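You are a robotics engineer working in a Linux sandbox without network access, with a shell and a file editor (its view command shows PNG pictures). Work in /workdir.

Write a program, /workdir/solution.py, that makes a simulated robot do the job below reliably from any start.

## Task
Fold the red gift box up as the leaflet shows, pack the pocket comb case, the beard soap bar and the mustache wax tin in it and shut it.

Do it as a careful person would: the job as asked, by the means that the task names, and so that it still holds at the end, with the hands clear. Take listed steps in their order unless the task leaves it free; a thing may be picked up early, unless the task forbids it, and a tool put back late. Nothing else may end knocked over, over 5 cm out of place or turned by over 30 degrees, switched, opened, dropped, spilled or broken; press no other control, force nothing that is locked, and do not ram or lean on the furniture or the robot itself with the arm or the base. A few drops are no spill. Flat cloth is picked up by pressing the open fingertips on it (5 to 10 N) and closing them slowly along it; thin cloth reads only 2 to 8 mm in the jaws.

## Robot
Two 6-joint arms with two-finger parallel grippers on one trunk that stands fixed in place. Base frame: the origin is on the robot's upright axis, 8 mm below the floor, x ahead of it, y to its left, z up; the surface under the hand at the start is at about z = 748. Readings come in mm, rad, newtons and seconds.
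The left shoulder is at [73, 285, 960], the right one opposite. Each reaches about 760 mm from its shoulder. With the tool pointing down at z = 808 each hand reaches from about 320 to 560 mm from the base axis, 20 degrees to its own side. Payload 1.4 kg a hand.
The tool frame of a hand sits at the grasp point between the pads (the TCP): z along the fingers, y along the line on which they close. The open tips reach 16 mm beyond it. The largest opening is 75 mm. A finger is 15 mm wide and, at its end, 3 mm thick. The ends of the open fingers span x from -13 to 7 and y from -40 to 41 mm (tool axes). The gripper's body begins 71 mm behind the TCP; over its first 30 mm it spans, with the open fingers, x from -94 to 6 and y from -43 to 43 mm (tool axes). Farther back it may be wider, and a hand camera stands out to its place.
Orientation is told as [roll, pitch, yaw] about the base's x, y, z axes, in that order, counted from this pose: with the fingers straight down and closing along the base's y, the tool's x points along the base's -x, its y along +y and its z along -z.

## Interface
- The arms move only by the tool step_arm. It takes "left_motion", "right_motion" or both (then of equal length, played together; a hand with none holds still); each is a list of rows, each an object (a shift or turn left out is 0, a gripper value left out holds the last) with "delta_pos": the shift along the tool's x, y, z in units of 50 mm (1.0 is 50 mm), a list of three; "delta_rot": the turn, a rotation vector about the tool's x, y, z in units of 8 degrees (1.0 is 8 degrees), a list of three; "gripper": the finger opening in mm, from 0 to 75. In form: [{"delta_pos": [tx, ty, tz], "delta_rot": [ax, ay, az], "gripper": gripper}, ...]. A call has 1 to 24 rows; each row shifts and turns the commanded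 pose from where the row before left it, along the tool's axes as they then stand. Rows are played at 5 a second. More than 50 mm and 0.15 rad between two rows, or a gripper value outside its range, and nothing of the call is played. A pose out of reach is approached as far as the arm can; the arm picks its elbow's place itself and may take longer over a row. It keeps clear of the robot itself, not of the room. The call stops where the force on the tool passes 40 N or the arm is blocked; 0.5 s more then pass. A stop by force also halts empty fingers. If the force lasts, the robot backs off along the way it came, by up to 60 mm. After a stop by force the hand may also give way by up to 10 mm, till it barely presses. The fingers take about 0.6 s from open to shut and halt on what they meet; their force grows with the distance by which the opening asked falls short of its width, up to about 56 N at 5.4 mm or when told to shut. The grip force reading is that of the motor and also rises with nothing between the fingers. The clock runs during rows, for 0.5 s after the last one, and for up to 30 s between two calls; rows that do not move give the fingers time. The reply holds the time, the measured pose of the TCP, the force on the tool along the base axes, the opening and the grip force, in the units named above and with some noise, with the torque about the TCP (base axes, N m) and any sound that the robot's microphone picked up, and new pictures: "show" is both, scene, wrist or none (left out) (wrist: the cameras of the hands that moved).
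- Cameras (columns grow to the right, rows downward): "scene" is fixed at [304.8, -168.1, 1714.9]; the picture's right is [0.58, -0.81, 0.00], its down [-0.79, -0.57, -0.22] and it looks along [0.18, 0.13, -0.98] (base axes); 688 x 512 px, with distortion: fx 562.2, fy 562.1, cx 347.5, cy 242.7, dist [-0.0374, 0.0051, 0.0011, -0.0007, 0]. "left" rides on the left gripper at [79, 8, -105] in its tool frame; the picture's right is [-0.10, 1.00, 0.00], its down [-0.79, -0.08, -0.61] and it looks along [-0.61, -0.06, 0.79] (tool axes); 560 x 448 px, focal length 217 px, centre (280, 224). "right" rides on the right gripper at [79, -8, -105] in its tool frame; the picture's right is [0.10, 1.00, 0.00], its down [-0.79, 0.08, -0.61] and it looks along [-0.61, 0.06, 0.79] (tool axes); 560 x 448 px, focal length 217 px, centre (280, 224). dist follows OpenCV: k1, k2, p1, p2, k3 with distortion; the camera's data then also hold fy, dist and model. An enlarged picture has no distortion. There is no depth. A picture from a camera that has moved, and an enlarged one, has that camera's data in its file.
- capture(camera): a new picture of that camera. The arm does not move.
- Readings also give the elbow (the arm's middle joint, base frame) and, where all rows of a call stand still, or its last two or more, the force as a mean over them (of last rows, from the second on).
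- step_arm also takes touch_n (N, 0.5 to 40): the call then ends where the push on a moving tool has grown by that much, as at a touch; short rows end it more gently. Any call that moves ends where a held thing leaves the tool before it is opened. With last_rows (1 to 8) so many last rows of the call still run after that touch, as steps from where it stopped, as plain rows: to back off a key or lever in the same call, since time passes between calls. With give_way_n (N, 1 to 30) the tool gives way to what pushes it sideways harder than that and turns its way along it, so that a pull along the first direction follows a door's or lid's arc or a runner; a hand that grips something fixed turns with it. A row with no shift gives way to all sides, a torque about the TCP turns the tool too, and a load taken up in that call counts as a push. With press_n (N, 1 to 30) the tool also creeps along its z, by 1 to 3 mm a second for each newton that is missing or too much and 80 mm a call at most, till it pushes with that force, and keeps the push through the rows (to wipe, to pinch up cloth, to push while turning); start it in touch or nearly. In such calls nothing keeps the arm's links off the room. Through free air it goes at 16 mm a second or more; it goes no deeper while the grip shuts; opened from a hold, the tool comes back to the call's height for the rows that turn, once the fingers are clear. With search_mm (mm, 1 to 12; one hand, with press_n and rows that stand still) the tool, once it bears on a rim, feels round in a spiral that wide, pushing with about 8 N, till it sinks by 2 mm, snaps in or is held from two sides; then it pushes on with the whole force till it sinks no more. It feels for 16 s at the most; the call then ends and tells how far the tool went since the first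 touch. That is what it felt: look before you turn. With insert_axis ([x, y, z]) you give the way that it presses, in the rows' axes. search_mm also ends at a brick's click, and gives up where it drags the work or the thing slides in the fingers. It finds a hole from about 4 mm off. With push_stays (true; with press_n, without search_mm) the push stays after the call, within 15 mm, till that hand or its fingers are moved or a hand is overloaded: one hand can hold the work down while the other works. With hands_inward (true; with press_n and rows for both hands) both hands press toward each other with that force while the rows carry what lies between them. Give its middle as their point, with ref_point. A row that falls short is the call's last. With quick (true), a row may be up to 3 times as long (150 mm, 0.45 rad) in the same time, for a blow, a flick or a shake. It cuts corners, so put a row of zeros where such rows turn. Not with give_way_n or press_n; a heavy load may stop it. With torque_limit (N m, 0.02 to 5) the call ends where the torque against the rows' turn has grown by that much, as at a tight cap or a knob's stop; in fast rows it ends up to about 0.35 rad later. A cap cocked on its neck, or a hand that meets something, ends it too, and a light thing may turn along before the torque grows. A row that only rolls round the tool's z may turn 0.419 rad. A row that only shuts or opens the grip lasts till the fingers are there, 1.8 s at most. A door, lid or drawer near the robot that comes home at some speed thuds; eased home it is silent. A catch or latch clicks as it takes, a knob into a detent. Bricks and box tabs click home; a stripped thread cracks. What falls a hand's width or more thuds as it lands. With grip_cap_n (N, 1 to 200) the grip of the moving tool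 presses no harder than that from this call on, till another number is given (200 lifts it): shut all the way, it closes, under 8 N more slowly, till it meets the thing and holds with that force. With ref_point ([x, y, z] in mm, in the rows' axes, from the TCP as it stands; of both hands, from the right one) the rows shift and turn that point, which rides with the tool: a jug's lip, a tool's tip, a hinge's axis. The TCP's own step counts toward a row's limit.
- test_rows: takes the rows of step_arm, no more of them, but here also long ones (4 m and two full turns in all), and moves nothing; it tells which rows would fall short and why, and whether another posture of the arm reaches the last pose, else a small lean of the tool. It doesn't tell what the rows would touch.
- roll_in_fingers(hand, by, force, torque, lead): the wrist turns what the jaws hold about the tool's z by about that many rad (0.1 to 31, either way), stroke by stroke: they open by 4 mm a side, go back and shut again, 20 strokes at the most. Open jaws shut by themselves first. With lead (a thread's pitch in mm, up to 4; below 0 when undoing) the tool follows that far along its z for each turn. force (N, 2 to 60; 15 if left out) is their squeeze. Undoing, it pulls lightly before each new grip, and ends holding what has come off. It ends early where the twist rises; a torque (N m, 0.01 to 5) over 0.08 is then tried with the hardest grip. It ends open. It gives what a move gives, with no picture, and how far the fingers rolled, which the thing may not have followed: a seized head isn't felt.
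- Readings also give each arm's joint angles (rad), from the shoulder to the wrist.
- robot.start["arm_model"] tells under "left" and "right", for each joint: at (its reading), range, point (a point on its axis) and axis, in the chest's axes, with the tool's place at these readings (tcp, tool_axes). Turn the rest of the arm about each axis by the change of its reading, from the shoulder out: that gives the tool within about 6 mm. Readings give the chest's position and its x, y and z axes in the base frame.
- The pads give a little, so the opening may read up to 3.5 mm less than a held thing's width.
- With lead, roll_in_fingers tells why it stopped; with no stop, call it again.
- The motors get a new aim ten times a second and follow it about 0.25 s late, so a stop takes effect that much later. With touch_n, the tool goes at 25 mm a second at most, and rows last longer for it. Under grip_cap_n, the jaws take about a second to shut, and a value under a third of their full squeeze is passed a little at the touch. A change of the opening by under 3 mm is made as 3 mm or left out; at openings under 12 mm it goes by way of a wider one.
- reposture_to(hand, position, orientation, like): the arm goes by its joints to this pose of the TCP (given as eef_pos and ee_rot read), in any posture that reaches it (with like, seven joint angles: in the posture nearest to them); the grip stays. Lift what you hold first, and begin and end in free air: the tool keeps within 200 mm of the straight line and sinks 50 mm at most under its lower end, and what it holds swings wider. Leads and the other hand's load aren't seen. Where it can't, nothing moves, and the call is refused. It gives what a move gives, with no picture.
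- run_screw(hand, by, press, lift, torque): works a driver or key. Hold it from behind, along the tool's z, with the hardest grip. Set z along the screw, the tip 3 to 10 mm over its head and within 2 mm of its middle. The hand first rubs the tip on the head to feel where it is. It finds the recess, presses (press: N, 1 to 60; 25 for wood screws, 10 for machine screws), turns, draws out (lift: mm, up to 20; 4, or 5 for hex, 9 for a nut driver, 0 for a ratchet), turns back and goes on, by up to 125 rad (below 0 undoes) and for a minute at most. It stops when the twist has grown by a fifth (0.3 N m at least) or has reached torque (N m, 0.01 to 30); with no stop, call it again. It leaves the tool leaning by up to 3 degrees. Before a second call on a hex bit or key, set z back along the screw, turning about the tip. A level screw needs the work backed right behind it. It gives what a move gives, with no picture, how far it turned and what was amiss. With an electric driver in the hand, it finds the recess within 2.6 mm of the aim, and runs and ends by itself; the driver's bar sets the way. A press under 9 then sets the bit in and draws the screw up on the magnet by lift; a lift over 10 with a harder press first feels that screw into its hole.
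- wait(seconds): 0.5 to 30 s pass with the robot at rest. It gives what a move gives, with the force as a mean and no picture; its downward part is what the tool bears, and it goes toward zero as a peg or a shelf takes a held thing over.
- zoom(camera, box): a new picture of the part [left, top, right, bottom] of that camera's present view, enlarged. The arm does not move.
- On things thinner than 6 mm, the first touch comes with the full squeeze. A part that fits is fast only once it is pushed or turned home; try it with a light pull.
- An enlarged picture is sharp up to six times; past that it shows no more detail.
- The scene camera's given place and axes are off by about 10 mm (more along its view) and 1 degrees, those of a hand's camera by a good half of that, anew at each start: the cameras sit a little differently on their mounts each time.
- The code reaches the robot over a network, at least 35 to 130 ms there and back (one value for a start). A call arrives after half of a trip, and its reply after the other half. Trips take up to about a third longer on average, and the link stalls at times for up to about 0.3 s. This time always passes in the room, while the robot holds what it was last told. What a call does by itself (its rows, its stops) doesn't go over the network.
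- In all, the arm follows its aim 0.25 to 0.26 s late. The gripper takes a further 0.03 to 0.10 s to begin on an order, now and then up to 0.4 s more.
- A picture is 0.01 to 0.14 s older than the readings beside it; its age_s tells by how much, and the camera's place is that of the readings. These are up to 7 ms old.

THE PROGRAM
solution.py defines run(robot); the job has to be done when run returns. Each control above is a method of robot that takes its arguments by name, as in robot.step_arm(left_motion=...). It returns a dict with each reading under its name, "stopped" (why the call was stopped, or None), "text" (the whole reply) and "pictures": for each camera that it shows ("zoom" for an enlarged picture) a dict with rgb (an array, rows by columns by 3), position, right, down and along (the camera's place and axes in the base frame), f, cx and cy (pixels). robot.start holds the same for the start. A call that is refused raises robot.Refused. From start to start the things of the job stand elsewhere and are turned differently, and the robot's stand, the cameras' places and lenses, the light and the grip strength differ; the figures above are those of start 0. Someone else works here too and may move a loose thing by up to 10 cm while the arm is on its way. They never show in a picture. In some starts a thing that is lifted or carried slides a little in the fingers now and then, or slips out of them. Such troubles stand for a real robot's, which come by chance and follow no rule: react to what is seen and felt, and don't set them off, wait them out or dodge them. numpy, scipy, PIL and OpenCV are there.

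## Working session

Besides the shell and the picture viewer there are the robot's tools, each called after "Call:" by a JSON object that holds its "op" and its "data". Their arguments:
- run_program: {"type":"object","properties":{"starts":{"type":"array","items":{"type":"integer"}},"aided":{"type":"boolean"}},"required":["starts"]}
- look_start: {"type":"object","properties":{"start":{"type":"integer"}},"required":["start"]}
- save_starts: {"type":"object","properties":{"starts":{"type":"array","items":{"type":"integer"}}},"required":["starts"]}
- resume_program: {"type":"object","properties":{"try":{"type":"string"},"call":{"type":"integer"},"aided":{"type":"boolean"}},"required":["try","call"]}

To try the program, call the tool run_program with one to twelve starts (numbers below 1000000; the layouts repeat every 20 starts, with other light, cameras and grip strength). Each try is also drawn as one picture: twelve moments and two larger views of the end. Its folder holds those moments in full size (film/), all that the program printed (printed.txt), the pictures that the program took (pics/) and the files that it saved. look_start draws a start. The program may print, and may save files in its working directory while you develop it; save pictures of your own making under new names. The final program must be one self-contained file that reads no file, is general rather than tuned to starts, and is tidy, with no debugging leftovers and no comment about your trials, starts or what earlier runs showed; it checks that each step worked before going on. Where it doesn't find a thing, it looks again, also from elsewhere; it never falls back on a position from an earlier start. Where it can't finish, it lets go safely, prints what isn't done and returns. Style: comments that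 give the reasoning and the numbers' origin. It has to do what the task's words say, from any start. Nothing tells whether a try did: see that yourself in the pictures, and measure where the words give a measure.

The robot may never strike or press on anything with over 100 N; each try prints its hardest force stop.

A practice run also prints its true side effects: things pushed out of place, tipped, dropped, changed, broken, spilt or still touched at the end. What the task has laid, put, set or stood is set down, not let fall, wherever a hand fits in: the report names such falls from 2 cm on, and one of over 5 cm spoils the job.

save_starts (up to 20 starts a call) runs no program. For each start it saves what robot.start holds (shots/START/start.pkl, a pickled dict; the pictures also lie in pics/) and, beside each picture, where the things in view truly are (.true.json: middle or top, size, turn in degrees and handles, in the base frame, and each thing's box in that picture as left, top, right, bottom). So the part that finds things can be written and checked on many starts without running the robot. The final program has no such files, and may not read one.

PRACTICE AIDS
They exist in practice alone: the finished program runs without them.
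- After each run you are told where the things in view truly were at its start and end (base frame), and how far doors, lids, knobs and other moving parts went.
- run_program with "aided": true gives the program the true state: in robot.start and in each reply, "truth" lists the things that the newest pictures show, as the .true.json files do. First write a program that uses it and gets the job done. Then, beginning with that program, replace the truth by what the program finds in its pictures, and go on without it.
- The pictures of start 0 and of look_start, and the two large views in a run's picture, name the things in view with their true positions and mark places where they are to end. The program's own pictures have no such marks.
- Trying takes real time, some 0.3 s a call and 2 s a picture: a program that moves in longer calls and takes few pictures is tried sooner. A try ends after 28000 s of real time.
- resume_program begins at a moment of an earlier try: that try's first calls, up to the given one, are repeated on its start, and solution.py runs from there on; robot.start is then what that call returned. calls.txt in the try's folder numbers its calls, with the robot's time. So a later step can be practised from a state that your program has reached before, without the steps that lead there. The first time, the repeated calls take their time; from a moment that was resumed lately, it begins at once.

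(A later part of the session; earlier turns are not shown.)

Call:
{"op": "run_program", "data": {"starts": [20,21,23,25,28,30,31,33,35,36], "aided": true}}

```text
start 20: the program ran to its end; ended at 1833 s after 939 calls; force stops 0; side effects: none; picture: runs/117_start20/film.png
truly, at the start (base frame, mm): red gift box middle [396.0, -114.0, 738.0], turned -63.0 degrees; pocket comb case middle [626.0, -272.0, 745.0], turned -112.0 degrees; red gift box inside top [400.0, -112.0, 739.0], turned -63.0 degrees; beard soap bar middle [349.0, -385.0, 747.0], turned 56.0 degrees; mustache wax tin middle [573.0, 156.0, 746.0], turned 122.0 degrees; red gift box left inner wall middle [316.0, 47.0, 738.0], turned to 0.0 degrees (shut 90.0, open 0.0); red gift box left wall top middle [330.0, 19.0, 738.0], turned to 0.0 degrees (shut 90.0, open 0.0); red gift box left front ear middle [272.0, -52.0, 738.0], turned to -0.0 degrees (shut 90.0, open 0.0); red gift box left outer wall middle [344.0, -9.0, 738.0], turned to -0.0 degrees (shut 90.0, open 0.0); red gift box right front ear middle [371.0, -250.0, 738.0], turned to -0.0 degrees (shut 90.0, open 0.0); red gift box front wall middle [320.0, -152.0, 738.0], turned to 0.0 degrees (shut 90.0, open 0.0); red gift box left back ear middle [421.0, 22.0, 738.0], turned to 0.0 degrees (shut 90.0, open 0.0); red gift box right outer wall middle [448.0, -219.0, 738.0], turned to -0.0 degrees (shut 90.0, open 0.0); red gift box right wall top middle [462.0, -247.0, 738.0], turned to 0.0 degrees (shut 90.0, open 0.0); red gift box right inner wall middle [476.0, -274.0, 738.0], turned to 0.0 degrees (shut 90.0, open 0.0); red gift box back wall middle [472.0, -76.0, 738.0], turned to -0.0 degrees (shut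 90.0, open 0.0)
truly, at the end (base frame, mm): red gift box middle [403.0, 7.0, 738.0], turned -89.0 degrees; pocket comb case middle [465.0, -380.0, 745.0], turned -142.0 degrees; red gift box inside top [407.0, 7.0, 739.0], turned -89.0 degrees; beard soap bar middle [349.0, -385.0, 747.0], turned 56.0 degrees; mustache wax tin middle [429.0, 345.0, 746.0], turned 149.0 degrees; red gift box left lid wing middle [456.0, 109.0, 853.0], turned to -0.4 degrees (shut 90.0, open 0.0); red gift box right wall top middle [405.0, -123.0, 782.0], turned to 17.8 degrees (shut 90.0, open 0.0); red gift box right inner wall middle [405.0, -104.0, 805.0], turned to 70.6 degrees (shut 90.0, open 0.0); red gift box left wall top middle [402.0, 93.0, 796.0], turned to 95.0 degrees (shut 90.0, open 0.0); red gift box left front ear middle [369.0, 92.0, 767.0], turned to 89.8 degrees (shut 90.0, open 0.0); red gift box right lid wing middle [458.0, -94.0, 853.0], turned to 0.2 degrees (shut 90.0, open 0.0); red gift box left outer wall middle [402.0, 95.0, 768.0], turned to 89.6 degrees (shut 90.0, open 0.0); red gift box left inner wall middle [402.0, 91.0, 767.0], turned to 85.3 degrees (shut 90.0, open 0.0); red gift box right outer wall middle [405.0, -102.0, 759.0], turned to 45.6 degrees (shut 90.0, open 0.0); red gift box left back ear middle [433.0, 93.0, 765.0], turned to 89.7 degrees (shut 90.0, open 0.0); red gift box right front ear middle [371.0, -74.0, 767.0], turned to 102.5 degrees (shut 90.0, open 0.0)
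truly, parts that move: red gift box left inner wall turns from 90 (shut) to 0 (open) degrees: 0 at the start, 0 to 109.4 on the way, 85.3 at the end; red gift box left wall top turns from 90 (shut) to 0 (open) degrees: 0 at the start, -0.3 to 101.9 on the way, 95 at the end; red gift box left front ear turns from 90 (shut) to 0 (open) degrees: -0 at the start, -27.5 to 159.3 on the way, 89.8 at the end; red gift box left outer wall turns from 90 (shut) to 0 (open) degrees: -0 at the start, -0.2 to 90.5 on the way, 89.6 at the end; red gift box right front ear turns from 90 (shut) to 0 (open) degrees: -0 at the start, -29 to 171.9 on the way, 102.5 at the end; red gift box front wall turns from 90 (shut) to 0 (open) degrees: 0 at the start, 0 to 152.8 on the way, 87.3 at the end; red gift box left back ear turns from 90 (shut) to 0 (open) degrees: 0 at the start, -27.6 to 156.8 on the way, 89.7 at the end; red gift box right outer wall turns from 90 (shut) to 0 (open) degrees: -0 at the start, -4.4 to 81.7 on the way, 45.6 at the end

start 21: the program ran to its end; ended at 1034 s after 521 calls; force stops 0; side effects: none; picture: runs/117_start21/film.png
truly, at the start (base frame, mm): red gift box middle [290.0, -95.0, 749.0], turned -98.0 degrees; pocket comb case middle [489.0, -337.0, 756.0], turned -169.0 degrees; red gift box inside top [294.0, -96.0, 750.0], turned -98.0 degrees; beard soap bar middle [489.0, -420.0, 757.0], turned 154.0 degrees; mustache wax tin middle [392.0, 210.0, 757.0], turned 49.0 degrees; red gift box left outer wall middle [307.0, 21.0, 749.0], turned to -0.0 degrees (shut 90.0, open 0.0); red gift box left front ear middle [223.0, 26.0, 749.0], turned to -0.0 degrees (shut 90.0, open 0.0); red gift box left wall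 top middle [311.0, 52.0, 749.0], turned to 0.0 degrees (shut 90.0, open 0.0); red gift box left inner wall middle [315.0, 83.0, 749.0], turned to 0.0 degrees (shut 90.0, open 0.0); red gift box front wall middle [206.0, -84.0, 749.0], turned to 0.0 degrees (shut 90.0, open 0.0); red gift box left back ear middle [388.0, 2.0, 749.0], turned to 0.0 degrees (shut 90.0, open 0.0); red gift box back wall middle [374.0, -107.0, 749.0], turned to -0.0 degrees (shut 90.0, open 0.0); red gift box left lid wing middle [473.0, -18.0, 749.0], turned to 0.0 degrees (shut 90.0, open 0.0); red gift box right front ear middle [192.0, -193.0, 749.0], turned to -0.0 degrees (shut 90.0, open 0.0); red gift box right outer wall middle [274.0, -212.0, 749.0], turned to -0.0 degrees (shut 90.0, open 0.0); red gift box lid middle [457.0, -119.0, 749.0], turned to -0.0 degrees (shut 90.0, open 0.0)
truly, at the end (base frame, mm): red gift box middle [390.0, -3.0, 749.0], turned -89.0 degrees; pocket comb case middle [489.0, -337.0, 756.0], turned -169.0 degrees; red gift box inside top [394.0, -3.0, 750.0], turned -89.0 degrees; beard soap bar middle [489.0, -420.0, 757.0], turned 154.0 degrees; mustache wax tin middle [417.0, 367.0, 757.0], turned 79.0 degrees; red gift box right inner wall middle [392.0, -183.0, 750.0], turned to 1.1 degrees (shut 90.0, open 0.0); red gift box left inner wall middle [388.0, 177.0, 749.0], turned to 0.2 degrees (shut 90.0, open 0.0); red gift box right wall top middle [391.0, -152.0, 749.0], turned to 1.1 degrees (shut 90.0, open 0.0); red gift box right lid wing middle [469.0, -104.0, 861.0], turned to 0.7 degrees (shut 90.0, open 0.0); red gift box left front ear middle [326.0, 106.0, 776.0], turned to -13.2 degrees (shut 90.0, open 0.0); red gift box left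 wall top middle [389.0, 146.0, 749.0], turned to -0.2 degrees (shut 90.0, open 0.0); red gift box right front ear middle [358.0, -88.0, 777.0], turned to 94.1 degrees (shut 90.0, open 0.0); red gift box left lid wing middle [467.0, 99.0, 861.0], turned to 0.0 degrees (shut 90.0, open 0.0); red gift box right outer wall middle [391.0, -121.0, 749.0], turned to 0.0 degrees (shut 90.0, open 0.0); red gift box left outer wall middle [389.0, 114.0, 749.0], turned to 0.0 degrees (shut 90.0, open 0.0); red gift box right back ear middle [428.0, -88.0, 781.0], turned to 91.9 degrees (shut 90.0, open 0.0)
truly, parts that move: red gift box left outer wall turns from 90 (shut) to 0 (open) degrees: -0 at the start, -0 to 2.2 on the way, 0 at the end; red gift box left front ear turns from 90 (shut) to 0 (open) degrees: -0 at the start, -28.5 to 0.1 on the way, -13.2 at the end; red gift box left wall top turns from 90 (shut) to 0 (open) degrees: 0 at the start, -0.3 to 0.6 on the way, -0.2 at the end; red gift box left inner wall turns from 90 (shut) to 0 (open) degrees: 0 at the start, 0 to 0.5 on the way, 0.2 at the end; red gift box front wall turns from 90 (shut) to 0 (open) degrees: 0 at the start, 0 to 153.3 on the way, 87.8 at the end; red gift box left back ear turns from 90 (shut) to 0 (open) degrees: 0 at the start, -18.1 to 0.2 on the way, -5.9 at the end; red gift box back wall turns from 90 (shut) to 0 (open) degrees: -0 at the start, -0 to 148.6 on the way, 78.4 at the end; red gift box left lid wing turns from 90 (shut) to 0 (open) degrees: 0 at the start, 0 to 0 on the way, 0 at the end

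start 23: the program ran to its end; ended at 1893 s after 1117 calls; force stops 0; side effects: none; picture: runs/117_start23/film.png
truly, at the start (base frame, mm): red gift box middle [444.0, 45.0, 737.0], turned 85.0 degrees; pocket comb case middle [342.0, -272.0, 744.0], turned 20.0 degrees; red gift box inside top [440.0, 46.0, 738.0], turned 85.0 degrees; beard soap bar middle [234.0, -167.0, 746.0], turned -73.0 degrees; mustache wax tin middle [283.0, 230.0, 745.0], turned 34.0 degrees; red gift box left back ear middle [351.0, -57.0, 737.0], turned to 0.0 degrees (shut 90.0, open 0.0); red gift box left lid wing middle [265.0, -41.0, 737.0], turned to 0.0 degrees (shut 90.0, open 0.0); red gift box left inner wall middle [428.0, -134.0, 737.0], turned to 0.0 degrees (shut 90.0, open 0.0); red gift box left wall top middle [430.0, -103.0, 737.0], turned to 0.0 degrees (shut 90.0, open 0.0); red gift box left outer wall middle [433.0, -72.0, 737.0], turned to -0.0 degrees (shut 90.0, open 0.0); red gift box lid middle [276.0, 61.0, 737.0], turned to -0.0 degrees (shut 90.0, open 0.0); red gift box tuck flap middle [195.0, 68.0, 737.0], turned to -0.0 degrees (shut 90.0, open 0.0); red gift box right lid wing middle [283.0, 162.0, 737.0], turned to 0.0 degrees (shut 90.0, open 0.0); red gift box back wall middle [359.0, 53.0, 737.0], turned to -0.0 degrees (shut 90.0, open 0.0); red gift box right back ear middle [371.0, 163.0, 737.0], turned to 0.0 degrees (shut 90.0, open 0.0); red gift box left front ear middle [517.0, -73.0, 737.0], turned to -0.0 degrees (shut 90.0, open 0.0)
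truly, at the end (base frame, mm): red gift box middle [385.0, -6.0, 737.0], turned -89.0 degrees; red gift box inside top [389.0, -6.0, 738.0], turned -89.0 degrees; mustache wax tin middle [406.0, 37.0, 747.0], turned 130.0 degrees; red gift box right wall top middle [386.0, -92.0, 795.0], turned to 87.9 degrees (shut 90.0, open 0.0); red gift box right front ear middle [355.0, -92.0, 765.0], turned to 89.5 degrees (shut 90.0, open 0.0); red gift box left wall top middle [384.0, 80.0, 795.0], turned to 95.7 degrees (shut 90.0, open 0.0); red gift box right outer wall middle [386.0, -94.0, 766.0], turned to 89.6 degrees (shut 90.0, open 0.0); red gift box right inner wall middle [386.0, -89.0, 767.0], turned to 91.9 degrees (shut 90.0, open 0.0); red gift box right lid wing middle [385.0, -84.0, 771.0], turned to 94.6 degrees (shut 90.0, open 0.0); red gift box left front ear middle [352.0, 80.0, 765.0], turned to 89.5 degrees (shut 90.0, open 0.0); red gift box left outer wall middle [384.0, 83.0, 766.0], turned to 89.6 degrees (shut 90.0, open 0.0); red gift box left inner wall middle [384.0, 78.0, 766.0], turned to 84.4 degrees (shut 90.0, open 0.0); red gift box right back ear middle [417.0, -91.0, 764.0], turned to 89.5 degrees (shut 90.0, open 0.0); red gift box left back ear middle [415.0, 81.0, 764.0], turned to 89.5 degrees (shut 90.0, open 0.0); red gift box lid middle [385.0, -6.0, 793.0], turned to 90.9 degrees (shut 90.0, open 0.0); red gift box front wall middle [329.0, -7.0, 766.0], turned to 89.2 degrees (shut 90.0, open 0.0)
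truly, parts that move: red gift box left back ear turns from 90 (shut) to 0 (open) degrees: 0 at the start, -29.8 to 157.3 on the way, 89.5 at the end; red gift box left lid wing turns from 90 (shut) to 0 (open) degrees: 0 at the start, -0.2 to 159.2 on the way, 94.3 at the end; red gift box left inner wall turns from 90 (shut) to 0 (open) degrees: 0 at the start, -0.4 to 109.4 on the way, 84.4 at the end; red gift box left wall top turns from 90 (shut) to 0 (open) degrees: 0 at the start, -0.7 to 102.8 on the way, 95.7 at the end; red gift box left outer wall turns from 90 (shut) to 0 (open) degrees: -0 at the start, -0 to 90.5 on the way, 89.6 at the end; red gift box lid turns from 90 (shut) to 0 (open) degrees: -0 at the start, -5.3 to 90.9 on the way, 90.9 at the end; red gift box tuck flap turns from 90 (shut) to 0 (open) degrees: -0 at the start, -2.1 to 128.1 on the way, 88.6 at the end; red gift box right lid wing turns from 90 (shut) to 0 (open) degrees: 0 at the start, -2.6 to 159.8 on the way, 94.6 at the end

start 25: the program ran to its end; ended at 1792 s after 1097 calls; force stops 1, the hardest at 40 N; side effects: none; picture: runs/117_start25/film.png
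truly, at the start (base frame, mm): red gift box middle [305.0, -30.0, 733.0], turned -110.0 degrees; pocket comb case middle [344.0, -309.0, 740.0], turned -39.0 degrees; red gift box inside top [309.0, -31.0, 734.0], turned -110.0 degrees; beard soap bar middle [491.0, -230.0, 741.0], turned -38.0 degrees; mustache wax tin middle [349.0, 317.0, 741.0], turned 9.0 degrees; red gift box left front ear middle [264.0, 102.0, 733.0], turned to -0.0 degrees (shut 90.0, open 0.0); red gift box left outer wall middle [345.0, 81.0, 733.0], turned to -0.0 degrees (shut 90.0, open 0.0); red gift box front wall middle [226.0, -2.0, 733.0], turned to 0.0 degrees (shut 90.0, open 0.0); red gift box left wall top middle [355.0, 110.0, 733.0], turned to 0.0 degrees (shut 90.0, open 0.0); red gift box left inner wall middle [366.0, 139.0, 733.0], turned to 0.0 degrees (shut 90.0, open 0.0); red gift box right wall top middle [255.0, -170.0, 733.0], turned to 0.0 degrees (shut 90.0, open 0.0); red gift box right inner wall middle [245.0, -199.0, 733.0], turned to 0.0 degrees (shut 90.0, open 0.0); red gift box right outer wall middle [266.0, -141.0, 733.0], turned to -0.0 degrees (shut 90.0, open 0.0); red gift box right back ear middle [347.0, -162.0, 733.0], turned to 0.0 degrees (shut 90.0, open 0.0); red gift box left back ear middle [421.0, 46.0, 733.0], turned to 0.0 degrees (shut 90.0, open 0.0); red gift box right front ear middle [190.0, -106.0, 733.0], turned to -0.0 degrees (shut 90.0, open 0.0)
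truly, at the end (base frame, mm): red gift box middle [397.0, -6.0, 733.0], turned -91.0 degrees; pocket comb case middle [364.0, -20.0, 742.0], turned 89.0 degrees; red gift box inside top [401.0, -6.0, 734.0], turned -91.0 degrees; beard soap bar middle [422.0, -37.0, 743.0], turned 90.0 degrees; mustache wax tin middle [419.0, 37.0, 743.0], turned 68.0 degrees; red gift box left lid wing middle [433.0, 71.0, 847.0], turned to 97.7 degrees (shut 90.0, open 0.0); red gift box left wall top middle [399.0, 81.0, 790.0], turned to 96.2 degrees (shut 90.0, open 0.0); red gift box right lid wing middle [429.0, -84.0, 847.0], turned to 95.0 degrees (shut 90.0, open 0.0); red gift box right wall top middle [394.0, -92.0, 791.0], turned to 90.6 degrees (shut 90.0, open 0.0); red gift box left front ear middle [367.0, 81.0, 760.0], turned to 89.5 degrees (shut 90.0, open 0.0); red gift box left outer wall middle [399.0, 83.0, 762.0], turned to 89.6 degrees (shut 90.0, open 0.0); red gift box left inner wall middle [399.0, 78.0, 762.0], turned to 84.1 degrees (shut 90.0, open 0.0); red gift box right outer wall middle [394.0, -94.0, 762.0], turned to 89.6 degrees (shut 90.0, open 0.0); red gift box right inner wall middle [395.0, -89.0, 762.0], turned to 89.4 degrees (shut 90.0, open 0.0); red gift box left back ear middle [430.0, 80.0, 760.0], turned to 89.5 degrees (shut 90.0, open 0.0); red gift box tuck flap middle [428.0, -6.0, 910.0], turned to 68.1 degrees (shut 90.0, open 0.0)
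truly, parts that move: red gift box left front ear turns from 90 (shut) to 0 (open) degrees: -0 at the start, -27.5 to 156.2 on the way, 89.5 at the end; red gift box left outer wall turns from 90 (shut) to 0 (open) degrees: -0 at the start, -0 to 90.5 on the way, 89.6 at the end; red gift box front wall turns from 90 (shut) to 0 (open) degrees: 0 at the start, 0 to 152.9 on the way, 89.5 at the end; red gift box left wall top turns from 90 (shut) to 0 (open) degrees: 0 at the start, -0.7 to 103.1 on the way, 96.2 at the end; red gift box left inner wall turns from 90 (shut) to 0 (open) degrees: 0 at the start, -0.1 to 107.9 on the way, 84.1 at the end; red gift box right wall top turns from 90 (shut) to 0 (open) degrees: 0 at the start, -0.2 to 103.2 on the way, 90.6 at the end; red gift box right inner wall turns from 90 (shut) to 0 (open) degrees: 0 at the start, 0 to 107.7 on the way, 89.4 at the end; red gift box right outer wall turns from 90 (shut) to 0 (open) degrees: -0 at the start, -2.7 to 90.5 on the way, 89.6 at the end

start 28: the program ran to its end; ended at 1406 s after 775 calls; force stops 0; side effects: none; picture: runs/117_start28/film.png
truly, at the start (base frame, mm): red gift box middle [429.0, -61.0, 736.0], turned -110.0 degrees; pocket comb case middle [557.0, -470.0, 743.0], turned -111.0 degrees; red gift box inside top [433.0, -62.0, 737.0], turned -110.0 degrees; beard soap bar middle [263.0, -482.0, 745.0], turned 108.0 degrees; mustache wax tin middle [470.0, 219.0, 744.0], turned 149.0 degrees; red gift box right inner wall middle [369.0, -230.0, 736.0], turned to 0.0 degrees (shut 90.0, open 0.0); red gift box right wall top middle [379.0, -201.0, 736.0], turned to 0.0 degrees (shut 90.0, open 0.0); red gift box right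 front ear middle [313.0, -137.0, 736.0], turned to -0.0 degrees (shut 90.0, open 0.0); red gift box right outer wall middle [390.0, -172.0, 736.0], turned to -0.0 degrees (shut 90.0, open 0.0); red gift box right back ear middle [470.0, -193.0, 736.0], turned to 0.0 degrees (shut 90.0, open 0.0); red gift box left inner wall middle [489.0, 108.0, 736.0], turned to 0.0 degrees (shut 90.0, open 0.0); red gift box front wall middle [349.0, -33.0, 736.0], turned to 0.0 degrees (shut 90.0, open 0.0); red gift box right lid wing middle [555.0, -214.0, 736.0], turned to 0.0 degrees (shut 90.0, open 0.0); red gift box left front ear middle [387.0, 71.0, 736.0], turned to -0.0 degrees (shut 90.0, open 0.0); red gift box left wall top middle [479.0, 79.0, 736.0], turned to 0.0 degrees (shut 90.0, open 0.0); red gift box back wall middle [509.0, -90.0, 736.0], turned to -0.0 degrees (shut 90.0, open 0.0)
truly, at the end (base frame, mm): red gift box middle [407.0, 13.0, 736.0], turned -89.0 degrees; pocket comb case middle [557.0, -470.0, 743.0], turned -111.0 degrees; red gift box inside top [411.0, 13.0, 737.0], turned -89.0 degrees; beard soap bar middle [263.0, -482.0, 745.0], turned 108.0 degrees; mustache wax tin middle [425.0, 354.0, 744.0], turned 179.0 degrees; red gift box left lid wing middle [461.0, 116.0, 851.0], turned to -0.2 degrees (shut 90.0, open 0.0); red gift box right wall top middle [409.0, -115.0, 781.0], turned to 17.7 degrees (shut 90.0, open 0.0); red gift box right inner wall middle [409.0, -96.0, 803.0], turned to 71.2 degrees (shut 90.0, open 0.0); red gift box left wall top middle [406.0, 100.0, 794.0], turned to 90.8 degrees (shut 90.0, open 0.0); red gift box left front ear middle [375.0, 99.0, 764.0], turned to 89.5 degrees (shut 90.0, open 0.0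); red gift box right lid wing middle [464.0, -88.0, 851.0], turned to 0.6 degrees (shut 90.0, open 0.0); red gift box left outer wall middle [406.0, 102.0, 766.0], turned to 89.5 degrees (shut 90.0, open 0.0); red gift box left inner wall middle [406.0, 97.0, 766.0], turned to 88.4 degrees (shut 90.0, open 0.0); red gift box right outer wall middle [409.0, -95.0, 758.0], turned to 47.3 degrees (shut 90.0, open 0.0); red gift box right front ear middle [377.0, -72.0, 764.0], turned to 93.1 degrees (shut 90.0, open 0.0); red gift box right back ear middle [440.0, -70.0, 764.0], turned to 94.5 degrees (shut 90.0, open 0.0)
truly, parts that move: red gift box right inner wall turns from 90 (shut) to 0 (open) degrees: 0 at the start, 0 to 120.7 on the way, 71.2 at the end; red gift box right wall top turns from 90 (shut) to 0 (open) degrees: 0 at the start, -8.6 to 90.2 on the way, 17.7 at the end; red gift box right front ear turns from 90 (shut) to 0 (open) degrees: -0 at the start, -34.2 to 156.9 on the way, 93.1 at the end; red gift box right outer wall turns from 90 (shut) to 0 (open) degrees: -0 at the start, -0.3 to 84.7 on the way, 47.3 at the end; red gift box right back ear turns from 90 (shut) to 0 (open) degrees: 0 at the start, -29.1 to 159.4 on the way, 94.5 at the end; red gift box left inner wall turns from 90 (shut) to 0 (open) degrees: 0 at the start, 0 to 109.2 on the way, 88.4 at the end; red gift box front wall turns from 90 (shut) to 0 (open) degrees: 0 at the start, 0 to 154.1 on the way, 90.4 at the end; red gift box right lid wing turns from 90 (shut) to 0 (open) degrees: 0 at the start, 0 to 0.7 on the way, 0.6 at the end

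start 30: the program ran to its end; ended at 1947 s after 1031 calls; force stops 0; side effects: none; picture: runs/117_start30/film.png
truly, at the start (base frame, mm): red gift box middle [346.0, 60.0, 735.0], turned -110.0 degrees; pocket comb case middle [451.0, -203.0, 742.0], turned -157.0 degrees; red gift box inside top [350.0, 59.0, 736.0], turned -110.0 degrees; beard soap bar middle [345.0, -346.0, 743.0], turned -72.0 degrees; mustache wax tin middle [405.0, 336.0, 743.0], turned -1.0 degrees; red gift box right inner wall middle [285.0, -108.0, 735.0], turned to 0.0 degrees (shut 90.0, open 0.0); red gift box right wall top middle [295.0, -79.0, 735.0], turned to 0.0 degrees (shut 90.0, open 0.0); red gift box right outer wall middle [306.0, -50.0, 735.0], turned to -0.0 degrees (shut 90.0, open 0.0); red gift box right back ear middle [387.0, -72.0, 735.0], turned to 0.0 degrees (shut 90.0, open 0.0); red gift box right front ear middle [230.0, -15.0, 735.0], turned to -0.0 degrees (shut 90.0, open 0.0); red gift box front wall middle [267.0, 89.0, 735.0], turned to 0.0 degrees (shut 90.0, open 0.0); red gift box right lid wing middle [472.0, -94.0, 735.0], turned to 0.0 degrees (shut 90.0, open 0.0); red gift box left front ear middle [306.0, 193.0, 735.0], turned to -0.0 degrees (shut 90.0, open 0.0); red gift box left outer wall middle [387.0, 171.0, 735.0], turned to -0.0 degrees (shut 90.0, open 0.0); red gift box left wall top middle [398.0, 200.0, 735.0], turned to 0.0 degrees (shut 90.0, open 0.0); red gift box back wall middle [426.0, 31.0, 735.0], turned to -0.0 degrees (shut 90.0, open 0.0)
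truly, at the end (base frame, mm): red gift box middle [401.0, 27.0, 735.0], turned -96.0 degrees; pocket comb case middle [516.0, -369.0, 742.0], turned 173.0 degrees; red gift box inside top [405.0, 27.0, 736.0], turned -96.0 degrees; mustache wax tin middle [405.0, 336.0, 743.0], turned -1.0 degrees; red gift box left wall top middle [410.0, 113.0, 793.0], turned to 92.9 degrees (shut 90.0, open 0.0); red gift box left lid wing middle [469.0, 123.0, 849.0], turned to -0.1 degrees (shut 90.0, open 0.0); red gift box left front ear middle [378.0, 116.0, 763.0], turned to 89.5 degrees (shut 90.0, open 0.0); red gift box right inner wall middle [389.0, -99.0, 802.0], turned to 54.1 degrees (shut 90.0, open 0.0); red gift box left outer wall middle [410.0, 115.0, 764.0], turned to 89.6 degrees (shut 90.0, open 0.0); red gift box right wall top middle [388.0, -107.0, 773.0], turned to 16.4 degrees (shut 90.0, open 0.0); red gift box left inner wall middle [410.0, 111.0, 764.0], turned to 87.5 degrees (shut 90.0, open 0.0); red gift box right lid wing middle [449.0, -80.0, 849.0], turned to 0.7 degrees (shut 90.0, open 0.0); red gift box left back ear middle [442.0, 110.0, 763.0], turned to 89.5 degrees (shut 90.0, open 0.0); red gift box right outer wall middle [390.0, -83.0, 753.0], turned to 38.5 degrees (shut 90.0, open 0.0); red gift box right front ear middle [361.0, -54.0, 763.0], turned to 91.9 degrees (shut 90.0, open 0.0); red gift box front wall middle [345.0, 33.0, 764.0], turned to 88.1 degrees (shut 90.0, open 0.0)
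truly, parts that move: red gift box right inner wall turns from 90 (shut) to 0 (open) degrees: 0 at the start, -0.5 to 92.7 on the way, 54.1 at the end; red gift box right wall top turns from 90 (shut) to 0 (open) degrees: 0 at the start, -5.2 to 71.9 on the way, 16.4 at the end; red gift box right outer wall turns from 90 (shut) to 0 (open) degrees: -0 at the start, -3.3 to 74.8 on the way, 38.5 at the end; red gift box right back ear turns from 90 (shut) to 0 (open) degrees: 0 at the start, -27 to 159.6 on the way, 94.6 at the end; red gift box right front ear turns from 90 (shut) to 0 (open) degrees: -0 at the start, -27.7 to 155.4 on the way, 91.9 at the end; red gift box front wall turns from 90 (shut) to 0 (open) degrees: 0 at the start, 0 to 152.4 on the way, 88.1 at the end; red gift box right lid wing turns from 90 (shut) to 0 (open) degrees: 0 at the start, 0 to 0.8 on the way, 0.7 at the end; red gift box left front ear turns from 90 (shut) to 0 (open) degrees: -0 at the start, -27.6 to 157.6 on the way, 89.5 at the end

start 31: the program ran to its end; ended at 1970 s after 1129 calls; force stops 0; side effects: none; picture: runs/117_start31/film.png
truly, at the start (base frame, mm): red gift box middle [309.0, -145.0, 734.0], turned -131.0 degrees; pocket comb case middle [465.0, -308.0, 743.0], turned -64.0 degrees; red gift box inside top [312.0, -147.0, 735.0], turned -131.0 degrees; beard soap bar middle [317.0, -315.0, 744.0], turned 86.0 degrees; mustache wax tin middle [392.0, 194.0, 742.0], turned 111.0 degrees; red gift box right back ear middle [299.0, -283.0, 734.0], turned to -0.0 degrees (shut 90.0, open 0.0); red gift box right lid wing middle [371.0, -333.0, 734.0], turned to -0.0 degrees (shut 90.0, open 0.0); red gift box right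 inner wall middle [191.0, -280.0, 734.0], turned to 0.0 degrees (shut 90.0, open 0.0); red gift box right wall top middle [211.0, -257.0, 734.0], turned to 0.0 degrees (shut 90.0, open 0.0); red gift box left front ear middle [319.0, -6.0, 734.0], turned to -0.0 degrees (shut 90.0, open 0.0); red gift box right outer wall middle [232.0, -233.0, 734.0], turned to 0.0 degrees (shut 90.0, open 0.0); red gift box front wall middle [245.0, -89.0, 734.0], turned to 0.0 degrees (shut 90.0, open 0.0); red gift box lid middle [436.0, -255.0, 734.0], turned to 0.0 degrees (shut 90.0, open 0.0); red gift box back wall middle [373.0, -200.0, 734.0], turned to -0.0 degrees (shut 90.0, open 0.0); red gift box left outer wall middle [386.0, -56.0, 734.0], turned to -0.0 degrees (shut 90.0, open 0.0); red gift box left wall top middle [407.0, -32.0, 734.0], turned to -0.0 degrees (shut 90.0, open 0.0)
truly, at the end (base frame, mm): red gift box middle [388.0, 4.0, 734.0], turned -89.0 degrees; pocket comb case middle [361.0, -8.0, 743.0], turned 89.0 degrees; red gift box inside top [392.0, 4.0, 735.0], turned -89.0 degrees; mustache wax tin middle [416.0, 50.0, 744.0], turned -157.0 degrees; red gift box left wall top middle [386.0, 91.0, 792.0], turned to 94.7 degrees (shut 90.0, open 0.0); red gift box right wall top middle [390.0, -82.0, 792.0], turned to 88.0 degrees (shut 90.0, open 0.0); red gift box left front ear middle [355.0, 90.0, 762.0], turned to 89.5 degrees (shut 90.0, open 0.0); red gift box left outer wall middle [386.0, 93.0, 763.0], turned to 89.6 degrees (shut 90.0, open 0.0); red gift box right outer wall middle [390.0, -84.0, 763.0], turned to 89.6 degrees (shut 90.0, open 0.0); red gift box left inner wall middle [386.0, 88.0, 763.0], turned to 84.5 degrees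 (shut 90.0, open 0.0); red gift box left lid wing middle [386.0, 82.0, 768.0], turned to 94.9 degrees (shut 90.0, open 0.0); red gift box left back ear middle [417.0, 91.0, 761.0], turned to 89.5 degrees (shut 90.0, open 0.0); red gift box lid middle [388.0, 4.0, 790.0], turned to 90.9 degrees (shut 90.0, open 0.0); red gift box front wall middle [332.0, 3.0, 763.0], turned to 89.2 degrees (shut 90.0, open 0.0); red gift box tuck flap middle [334.0, 3.0, 762.0], turned to 88.6 degrees (shut 90.0, open 0.0); red gift box back wall middle [444.0, 6.0, 763.0], turned to 91.2 degrees (shut 90.0, open 0.0)
truly, parts that move: red gift box right back ear turns from 90 (shut) to 0 (open) degrees: -0 at the start, -28.5 to 155.8 on the way, 89.5 at the end; red gift box right lid wing turns from 90 (shut) to 0 (open) degrees: -0 at the start, -0 to 162.5 on the way, 96.2 at the end; red gift box right inner wall turns from 90 (shut) to 0 (open) degrees: 0 at the start, 0 to 107.8 on the way, 91.8 at the end; red gift box right wall top turns from 90 (shut) to 0 (open) degrees: 0 at the start, -0.9 to 103.3 on the way, 88 at the end; red gift box left front ear turns from 90 (shut) to 0 (open) degrees: -0 at the start, -30 to 155 on the way, 89.5 at the end; red gift box right outer wall turns from 90 (shut) to 0 (open) degrees: 0 at the start, -0.8 to 90.5 on the way, 89.6 at the end; red gift box front wall turns from 90 (shut) to 0 (open) degrees: 0 at the start, 0 to 153 on the way, 89.2 at the end; red gift box lid turns from 90 (shut) to 0 (open) degrees: 0 at the start, -3.3 to 90.9 on the way, 90.9 at the end

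start 33: the program ran to its end; ended at 1682 s after 1011 calls; force stops 0; side effects: none; picture: runs/117_start33/film.png
truly, at the start (base frame, mm): red gift box middle [328.0, 72.0, 750.0], turned -101.0 degrees; pocket comb case middle [502.0, -202.0, 757.0], turned 141.0 degrees; red gift box inside top [331.0, 71.0, 751.0], turned -101.0 degrees; beard soap bar middle [301.0, -310.0, 758.0], turned 112.0 degrees; mustache wax tin middle [292.0, 377.0, 758.0], turned 29.0 degrees; red gift box right inner wall middle [295.0, -104.0, 750.0], turned to 0.0 degrees (shut 90.0, open 0.0); red gift box right wall top middle [300.0, -74.0, 750.0], turned to 0.0 degrees (shut 90.0, open 0.0); red gift box right outer wall middle [306.0, -43.0, 750.0], turned to -0.0 degrees (shut 90.0, open 0.0); red gift box right back ear middle [389.0, -52.0, 750.0], turned to 0.0 degrees (shut 90.0, open 0.0); red gift box right front ear middle [225.0, -21.0, 750.0], turned to -0.0 degrees (shut 90.0, open 0.0); red gift box left front ear middle [266.0, 196.0, 750.0], turned to -0.0 degrees (shut 90.0, open 0.0); red gift box left outer wall middle [349.0, 188.0, 750.0], turned to -0.0 degrees (shut 90.0, open 0.0); red gift box front wall middle [244.0, 88.0, 750.0], turned to 0.0 degrees (shut 90.0, open 0.0); red gift box left wall top middle [355.0, 218.0, 750.0], turned to 0.0 degrees (shut 90.0, open 0.0); red gift box right lid wing middle [477.0, -59.0, 750.0], turned to 0.0 degrees (shut 90.0, open 0.0); red gift box left inner wall middle [360.0, 249.0, 750.0], turned to 0.0 degrees (shut 90.0, open 0.0)
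truly, at the end (base frame, mm): red gift box middle [389.0, 1.0, 750.0], turned -93.0 degrees; pocket comb case middle [363.0, -13.0, 759.0], turned -97.0 degrees; red gift box inside top [393.0, 1.0, 751.0], turned -93.0 degrees; beard soap bar middle [413.0, -28.0, 760.0], turned -92.0 degrees; mustache wax tin middle [292.0, 377.0, 758.0], turned 29.0 degrees; red gift box right lid wing middle [441.0, -103.0, 864.0], turned to -1.4 degrees (shut 90.0, open 0.0); red gift box left lid wing middle [450.0, 100.0, 864.0], turned to -0.1 degrees (shut 90.0, open 0.0); red gift box left wall top middle [392.0, 87.0, 808.0], turned to 90.4 degrees (shut 90.0, open 0.0); red gift box right wall top middle [385.0, -85.0, 808.0], turned to 88.0 degrees (shut 90.0, open 0.0); red gift box left front ear middle [361.0, 88.0, 778.0], turned to 89.5 degrees (shut 90.0, open 0.0); red gift box left outer wall middle [393.0, 89.0, 779.0], turned to 89.6 degrees (shut 90.0, open 0.0); red gift box left inner wall middle [392.0, 85.0, 779.0], turned to 90.0 degrees (shut 90.0, open 0.0); red gift box right outer wall middle [384.0, -88.0, 779.0], turned to 89.6 degrees (shut 90.0, open 0.0); red gift box right inner wall middle [385.0, -83.0, 780.0], turned to 92.4 degrees (shut 90.0, open 0.0); red gift box left back ear middle [424.0, 85.0, 777.0], turned to 89.5 degrees (shut 90.0, open 0.0); red gift box right back ear middle [416.0, -87.0, 777.0], turned to 89.5 degrees (shut 90.0, open 0.0)
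truly, parts that move: red gift box right inner wall turns from 90 (shut) to 0 (open) degrees: 0 at the start, 0 to 109.8 on the way, 92.4 at the end; red gift box right wall top turns from 90 (shut) to 0 (open) degrees: 0 at the start, -0.7 to 103 on the way, 88 at the end; red gift box right outer wall turns from 90 (shut) to 0 (open) degrees: -0 at the start, -1.5 to 90.5 on the way, 89.6 at the end; red gift box right back ear turns from 90 (shut) to 0 (open) degrees: 0 at the start, -29.1 to 160.4 on the way, 89.5 at the end; red gift box right front ear turns from 90 (shut) to 0 (open) degrees: -0 at the start, -32.3 to 156.6 on the way, 89.5 at the end; red gift box left front ear turns from 90 (shut) to 0 (open) degrees: -0 at the start, -30.2 to 158.3 on the way, 89.5 at the end; red gift box left outer wall turns from 90 (shut) to 0 (open) degrees: -0 at the start, -0 to 90.5 on the way, 89.6 at the end; red gift box front wall turns from 90 (shut) to 0 (open) degrees: 0 at the start, 0 to 153.6 on the way, 89.4 at the end

start 35: the program ran to its end; ended at 1353 s after 815 calls; force stops 0; side effects: gift box left front ear is still touched; gift box left roll is still touched; gift box left inner is still touched; picture: runs/117_start35/film.png
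truly, at the start (base frame, mm): red gift box middle [421.0, 48.0, 747.0], turned 8.0 degrees; pocket comb case middle [533.0, -148.0, 754.0], turned 154.0 degrees; red gift box inside top [420.0, 52.0, 748.0], turned 8.0 degrees; beard soap bar middle [408.0, -253.0, 755.0], turned -169.0 degrees; mustache wax tin middle [220.0, 203.0, 755.0], turned 91.0 degrees; red gift box left back ear middle [300.0, 115.0, 747.0], turned to 0.0 degrees (shut 90.0, open 0.0); red gift box left outer wall middle [304.0, 32.0, 747.0], turned to -0.0 degrees (shut 90.0, open 0.0); red gift box left lid wing middle [296.0, 203.0, 747.0], turned to 0.0 degrees (shut 90.0, open 0.0); red gift box left wall top middle [273.0, 27.0, 747.0], turned to 0.0 degrees (shut 90.0, open 0.0); red gift box back wall middle [409.0, 132.0, 747.0], turned to -0.0 degrees (shut 90.0, open 0.0); red gift box left inner wall middle [243.0, 23.0, 747.0], turned to 0.0 degrees (shut 90.0, open 0.0); red gift box lid middle [397.0, 215.0, 747.0], turned to -0.0 degrees (shut 90.0, open 0.0); red gift box left front ear middle [323.0, -50.0, 747.0], turned to -0.0 degrees (shut 90.0, open 0.0); red gift box tuck flap middle [386.0, 295.0, 747.0], turned to -0.0 degrees (shut 90.0, open 0.0); red gift box front wall middle [433.0, -36.0, 747.0], turned to 0.0 degrees (shut 90.0, open 0.0); red gift box right back ear middle [519.0, 146.0, 747.0], turned to 0.0 degrees (shut 90.0, open 0.0)
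truly, at the end (base frame, mm): red gift box middle [275.0, 184.0, 864.0], turned -143.0 degrees; pocket comb case middle [521.0, -389.0, 754.0], turned 93.0 degrees; red gift box inside top [275.0, 181.0, 867.0], turned -143.0 degrees; beard soap bar middle [424.0, -365.0, 755.0], turned -170.0 degrees; mustache wax tin middle [401.0, 402.0, 755.0], turned 91.0 degrees; red gift box left inner wall middle [318.0, 259.0, 964.0], turned to 102.8 degrees (shut 90.0, open 0.0); red gift box left outer wall middle [340.0, 246.0, 934.0], turned to 34.2 degrees (shut 90.0, open 0.0); red gift box left back ear middle [319.0, 207.0, 946.0], turned to 92.7 degrees (shut 90.0, open 0.0); red gift box front wall middle [243.0, 237.0, 854.0], turned to 91.7 degrees (shut 90.0, open 0.0); red gift box left lid wing middle [278.0, 210.0, 1029.0], turned to 0.0 degrees (shut 90.0, open 0.0); red gift box back wall middle [267.0, 143.0, 914.0], turned to 84.8 degrees (shut 90.0, open 0.0); red gift box lid middle [210.0, 158.0, 974.0], turned to 0.1 degrees (shut 90.0, open 0.0); red gift box right front ear middle [192.0, 173.0, 821.0], turned to 93.5 degrees (shut 90.0, open 0.0); red gift box right back ear middle [204.0, 121.0, 857.0], turned to 92.4 degrees (shut 90.0, open 0.0); red gift box tuck flap middle [155.0, 172.0, 1031.0], turned to 0.0 degrees (shut 90.0, open 0.0); red gift box right outer wall middle [199.0, 124.0, 799.0], turned to -10.4 degrees (shut 90.0, open 0.0)
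truly, parts that move: red gift box left back ear turns from 90 (shut) to 0 (open) degrees: 0 at the start, -17.1 to 161.1 on the way, 92.7 at the end; red gift box left outer wall turns from 90 (shut) to 0 (open) degrees: -0 at the start, -0.1 to 90.6 on the way, 34.2 at the end; red gift box left lid wing turns from 90 (shut) to 0 (open) degrees: 0 at the start, 0 to 0 on the way, 0 at the end; red gift box left wall top turns from 90 (shut) to 0 (open) degrees: 0 at the start, -15.9 to 60.4 on the way, -0.5 at the end; red gift box back wall turns from 90 (shut) to 0 (open) degrees: -0 at the start, -0.1 to 148.1 on the way, 84.8 at the end; red gift box left inner wall turns from 90 (shut) to 0 (open) degrees: 0 at the start, 0 to 125.4 on the way, 102.8 at the end; red gift box lid turns from 90 (shut) to 0 (open) degrees: -0 at the start, -0.7 to 1.2 on the way, 0.1 at the end; red gift box left front ear turns from 90 (shut) to 0 (open) degrees: -0 at the start, -44.4 to 166 on the way, 94.5 at the end

start 36: the program ran to its end; ended at 1738 s after 992 calls; force stops 0; side effects: none; picture: runs/117_start36/film.png
truly, at the start (base frame, mm): red gift box middle [409.0, -161.0, 742.0], turned -93.0 degrees; pocket comb case middle [537.0, -378.0, 749.0], turned -38.0 degrees; red gift box inside top [413.0, -161.0, 743.0], turned -93.0 degrees; beard soap bar middle [374.0, -323.0, 753.0], turned -62.0 degrees; mustache wax tin middle [380.0, 244.0, 750.0], turned -89.0 degrees; red gift box right front ear middle [320.0, -266.0, 742.0], turned to -0.0 degrees (shut 90.0, open 0.0); red gift box front wall middle [325.0, -156.0, 742.0], turned to 0.0 degrees (shut 90.0, open 0.0); red gift box right outer wall middle [403.0, -278.0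, 742.0], turned to -0.0 degrees (shut 90.0, open 0.0); red gift box left front ear middle [332.0, -46.0, 742.0], turned to -0.0 degrees (shut 90.0, open 0.0); red gift box right wall top middle [401.0, -309.0, 742.0], turned to 0.0 degrees (shut 90.0, open 0.0); red gift box right inner wall middle [399.0, -340.0, 742.0], turned to 0.0 degrees (shut 90.0, open 0.0); red gift box left inner wall middle [419.0, 19.0, 742.0], turned to 0.0 degrees (shut 90.0, open 0.0); red gift box left wall top middle [417.0, -12.0, 742.0], turned to 0.0 degrees (shut 90.0, open 0.0); red gift box left outer wall middle [416.0, -43.0, 742.0], turned to -0.0 degrees (shut 90.0, open 0.0); red gift box right back ear middle [486.0, -275.0, 742.0], turned to -0.0 degrees (shut 90.0, open 0.0); red gift box back wall middle [494.0, -165.0, 742.0], turned to -0.0 degrees (shut 90.0, open 0.0)
truly, at the end (base frame, mm): red gift box middle [396.0, 0.0, 742.0], turned -90.0 degrees; pocket comb case middle [363.0, -8.0, 751.0], turned 87.0 degrees; red gift box inside top [400.0, 0.0, 743.0], turned -90.0 degrees; beard soap bar middle [422.0, -28.0, 753.0], turned 90.0 degrees; mustache wax tin middle [414.0, 48.0, 752.0], turned 2.0 degrees; red gift box right lid wing middle [432.0, -76.0, 857.0], turned to 98.9 degrees (shut 90.0, open 0.0); red gift box right wall top middle [396.0, -86.0, 800.0], turned to 88.1 degrees (shut 90.0, open 0.0); red gift box left lid wing middle [431.0, 79.0, 857.0], turned to 94.2 degrees (shut 90.0, open 0.0); red gift box left wall top middle [396.0, 87.0, 800.0], turned to 95.9 degrees (shut 90.0, open 0.0); red gift box right outer wall middle [396.0, -88.0, 771.0], turned to 89.6 degrees (shut 90.0, open 0.0); red gift box left front ear middle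 [364.0, 86.0, 770.0], turned to 89.5 degrees (shut 90.0, open 0.0); red gift box left outer wall middle [396.0, 89.0, 771.0], turned to 89.6 degrees (shut 90.0, open 0.0); red gift box left inner wall middle [396.0, 84.0, 771.0], turned to 84.1 degrees (shut 90.0, open 0.0); red gift box right back ear middle [428.0, -86.0, 770.0], turned to 89.5 degrees (shut 90.0, open 0.0); red gift box left back ear middle [427.0, 87.0, 770.0], turned to 89.5 degrees (shut 90.0, open 0.0); red gift box tuck flap middle [430.0, 0.0, 920.0], turned to 68.1 degrees (shut 90.0, open 0.0)
truly, parts that move: red gift box right front ear turns from 90 (shut) to 0 (open) degrees: -0 at the start, -33.2 to 155.9 on the way, 89.5 at the end; red gift box front wall turns from 90 (shut) to 0 (open) degrees: 0 at the start, 0 to 153.8 on the way, 89.6 at the end; red gift box right outer wall turns from 90 (shut) to 0 (open) degrees: -0 at the start, -1.6 to 90.5 on the way, 89.6 at the end; red gift box left front ear turns from 90 (shut) to 0 (open) degrees: -0 at the start, -31.3 to 159.1 on the way, 89.5 at the end; red gift box right wall top turns from 90 (shut) to 0 (open) degrees: 0 at the start, -0.2 to 103.2 on the way, 88.1 at the end; red gift box right inner wall turns from 90 (shut) to 0 (open) degrees: 0 at the start, 0 to 106.2 on the way, 91.8 at the end; red gift box left inner wall turns from 90 (shut) to 0 (open) degrees: 0 at the start, 0 to 98.2 on the way, 84.1 at the end; red gift box left wall top turns from 90 (shut) to 0 (open) degrees: 0 at the start, -0.7 to 102.1 on the way, 95.9 at the end
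```

```bash
cd /workdir/runs; for s in 20 21 25 28 30 33 35 36; do echo "== $s"; awk '/^--/{b=""} {b=b"\n"$0} END{print b}' 117_start$s/o.txt | grep -v "^real\|^$" | cut -c1-150 | tail -16; done; tail -qn2 117_start{23,31}/o.txt
```

```text
== 20
-- fold_left_side 715
760 pop_side r Ri=8 Rt=28(20)
787 raise_side r Ri=39(12) Ro=43 Rt=9(35)
817 crease_ridge r err[2.1 0.9 0. ] Ri=30(12) Ro=48 Rt=36(54)
858 roll_side r err[ 2.   0.7 -0.2] Ri=37(51) Ro=46 Rt=37(23)
899 roll_side r mv[-4  5  1] Ri=40(58) Ro=46 Rt=40(22)
938 roll_side r mv[-7  6  0] err[ 2.3  1.1 -0. ] Rbe=100 Rfe=107(102) Ri=51(71) Ro=46 Rt=38(18)
FAILED 938 Failure('could not latch the right side') ['fold_right_side:1973', 'fold_side:1965', 'until:1875']
== 21
-- stand_long_walls 418
445 fold_back_ear r b=79 Lfe=-13 Rbe=93
467 fold_front_ear r Rfe=40(92)
493 fold_front_ear r Rfe=50(94)
520 fold_front_ear r Rfe=40(94)
FAILED 520 Failure('could not fold the right front_ear') ['fold_ears:1954', 'bend:1892', 'until:1875']
== 25
-- pack_things 968
992 drag
1010 fold_wing l Lw=98
1028 fold_wing r sh0.69 Rw=96
1054 fold_tuck r sh0.69 tk=67
1075 fold_tuck r sh0.68 tk=68
1096 fold_tuck r sh0.70 tk=67
FAILED 1096 Failure('could not fold the tuck') ['fold_flaps:1989', 'bend:1892', 'until:1875']
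== 28
-- fold_left_side 570
604 pop_side r err[ 0.6  2.2 -0.4] sh0.69 Ri=-5(11) Rt=41(23)
627 raise_side r Ri=31(12) Ro=44 Rt=16(34)
656 crease_ridge r Ri=10 Ro=49 Rt=52
696 roll_side r Ri=9(53) Ro=46 Rt=64(21)
738 roll_side r err[ 0.4  2.2 -0.5] Ri=10(59) Ro=45 Rt=67(20)
774 roll_side r mv[-6  6  0] err[ 0.6  2.4 -0.3] Rfe=85(93) Ri=8(71) Ro=46 Rt=79(18)
FAILED 774 Failure('could not latch the right side') ['fold_right_side:1973', 'fold_side:1965', 'until:1875']
== 30
-- fold_left_side 822
869 pop_side r sh0.69 Ri=21(9) Rt=17(22)
895 raise_side r Ri=32(10) Ro=40 Rt=20(41)
941 roll_side r mv[-6  0  0] Ri=31(46) Ro=39 Rt=36(19)
985 roll_side r mv[-15   6   0] Ri=35(49) Ro=39 Rt=33(18)
1030 roll_side r mv[-6  3  0] Ri=38(54) Ro=39 Rt=34(16)
FAILED 1030 Failure('could not latch the right side') ['fold_right_side:1973', 'fold_side:1965', 'until:1875']
== 33
  find err soap bar [-1.   5.4]
864 pack s sh0.68
  in soap [  29   24 -179]
pack the wax tin: the wax tin is no longer where it was
891 pack w sh0.69
pack the wax tin: the wax tin is no longer where it was
913 pack w sh0.68
pack the wax tin: the wax tin is no longer where it was
933 pack w sh0.68
pack the wax tin: the wax tin is no longer where it was
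957 pack w sh0.68
pack the wax tin: the wax tin is no longer where it was
977 pack w sh0.67
pack the wax tin: the wax tin is no longer where it was
1000 pack w sh0.68
FAILED 1010 Failure('could not pack the wax tin') ['pack_things:1983', 'until:1875']
== 35
-- fold_ears 629
672 pop_side l Li=15(25) Lt=18(4)
696 raise_side l Li=40 Lo=44 Lt=6
727 crease_ridge l Li=28(43) Lo=50 Lt=47(34)
770 roll_side l mv[-6  0  0] f=87 Li=26(76) Lo=48 Lt=54(4)
814 roll_side l err[-11.6 216.1  60.1] sh0.11 Li=26(101) Lo=48(35) Lt=54(-0)
FAILED 814 Failure('the box cannot be made out any more') ['fold_left_side:1970', 'fold_side:1965', 'until:1882', 'inspect:2078', 'inspect:1180']
== 36
-- pack_things 869
887 fold_wing l sh0.68 Lw=96
905 fold_wing r sh0.68 Rw=98
939 fold_tuck r mv[0 9 0] sh0.69 tk=67
965 fold_tuck r sh0.69 tk=67
991 fold_tuck r sh0.67 tk=67
FAILED 991 Failure('could not fold the tuck') ['fold_flaps:1989', 'bend:1892', 'until:1875']
DONE
real 2117 s
DONE
real 2195 s
```

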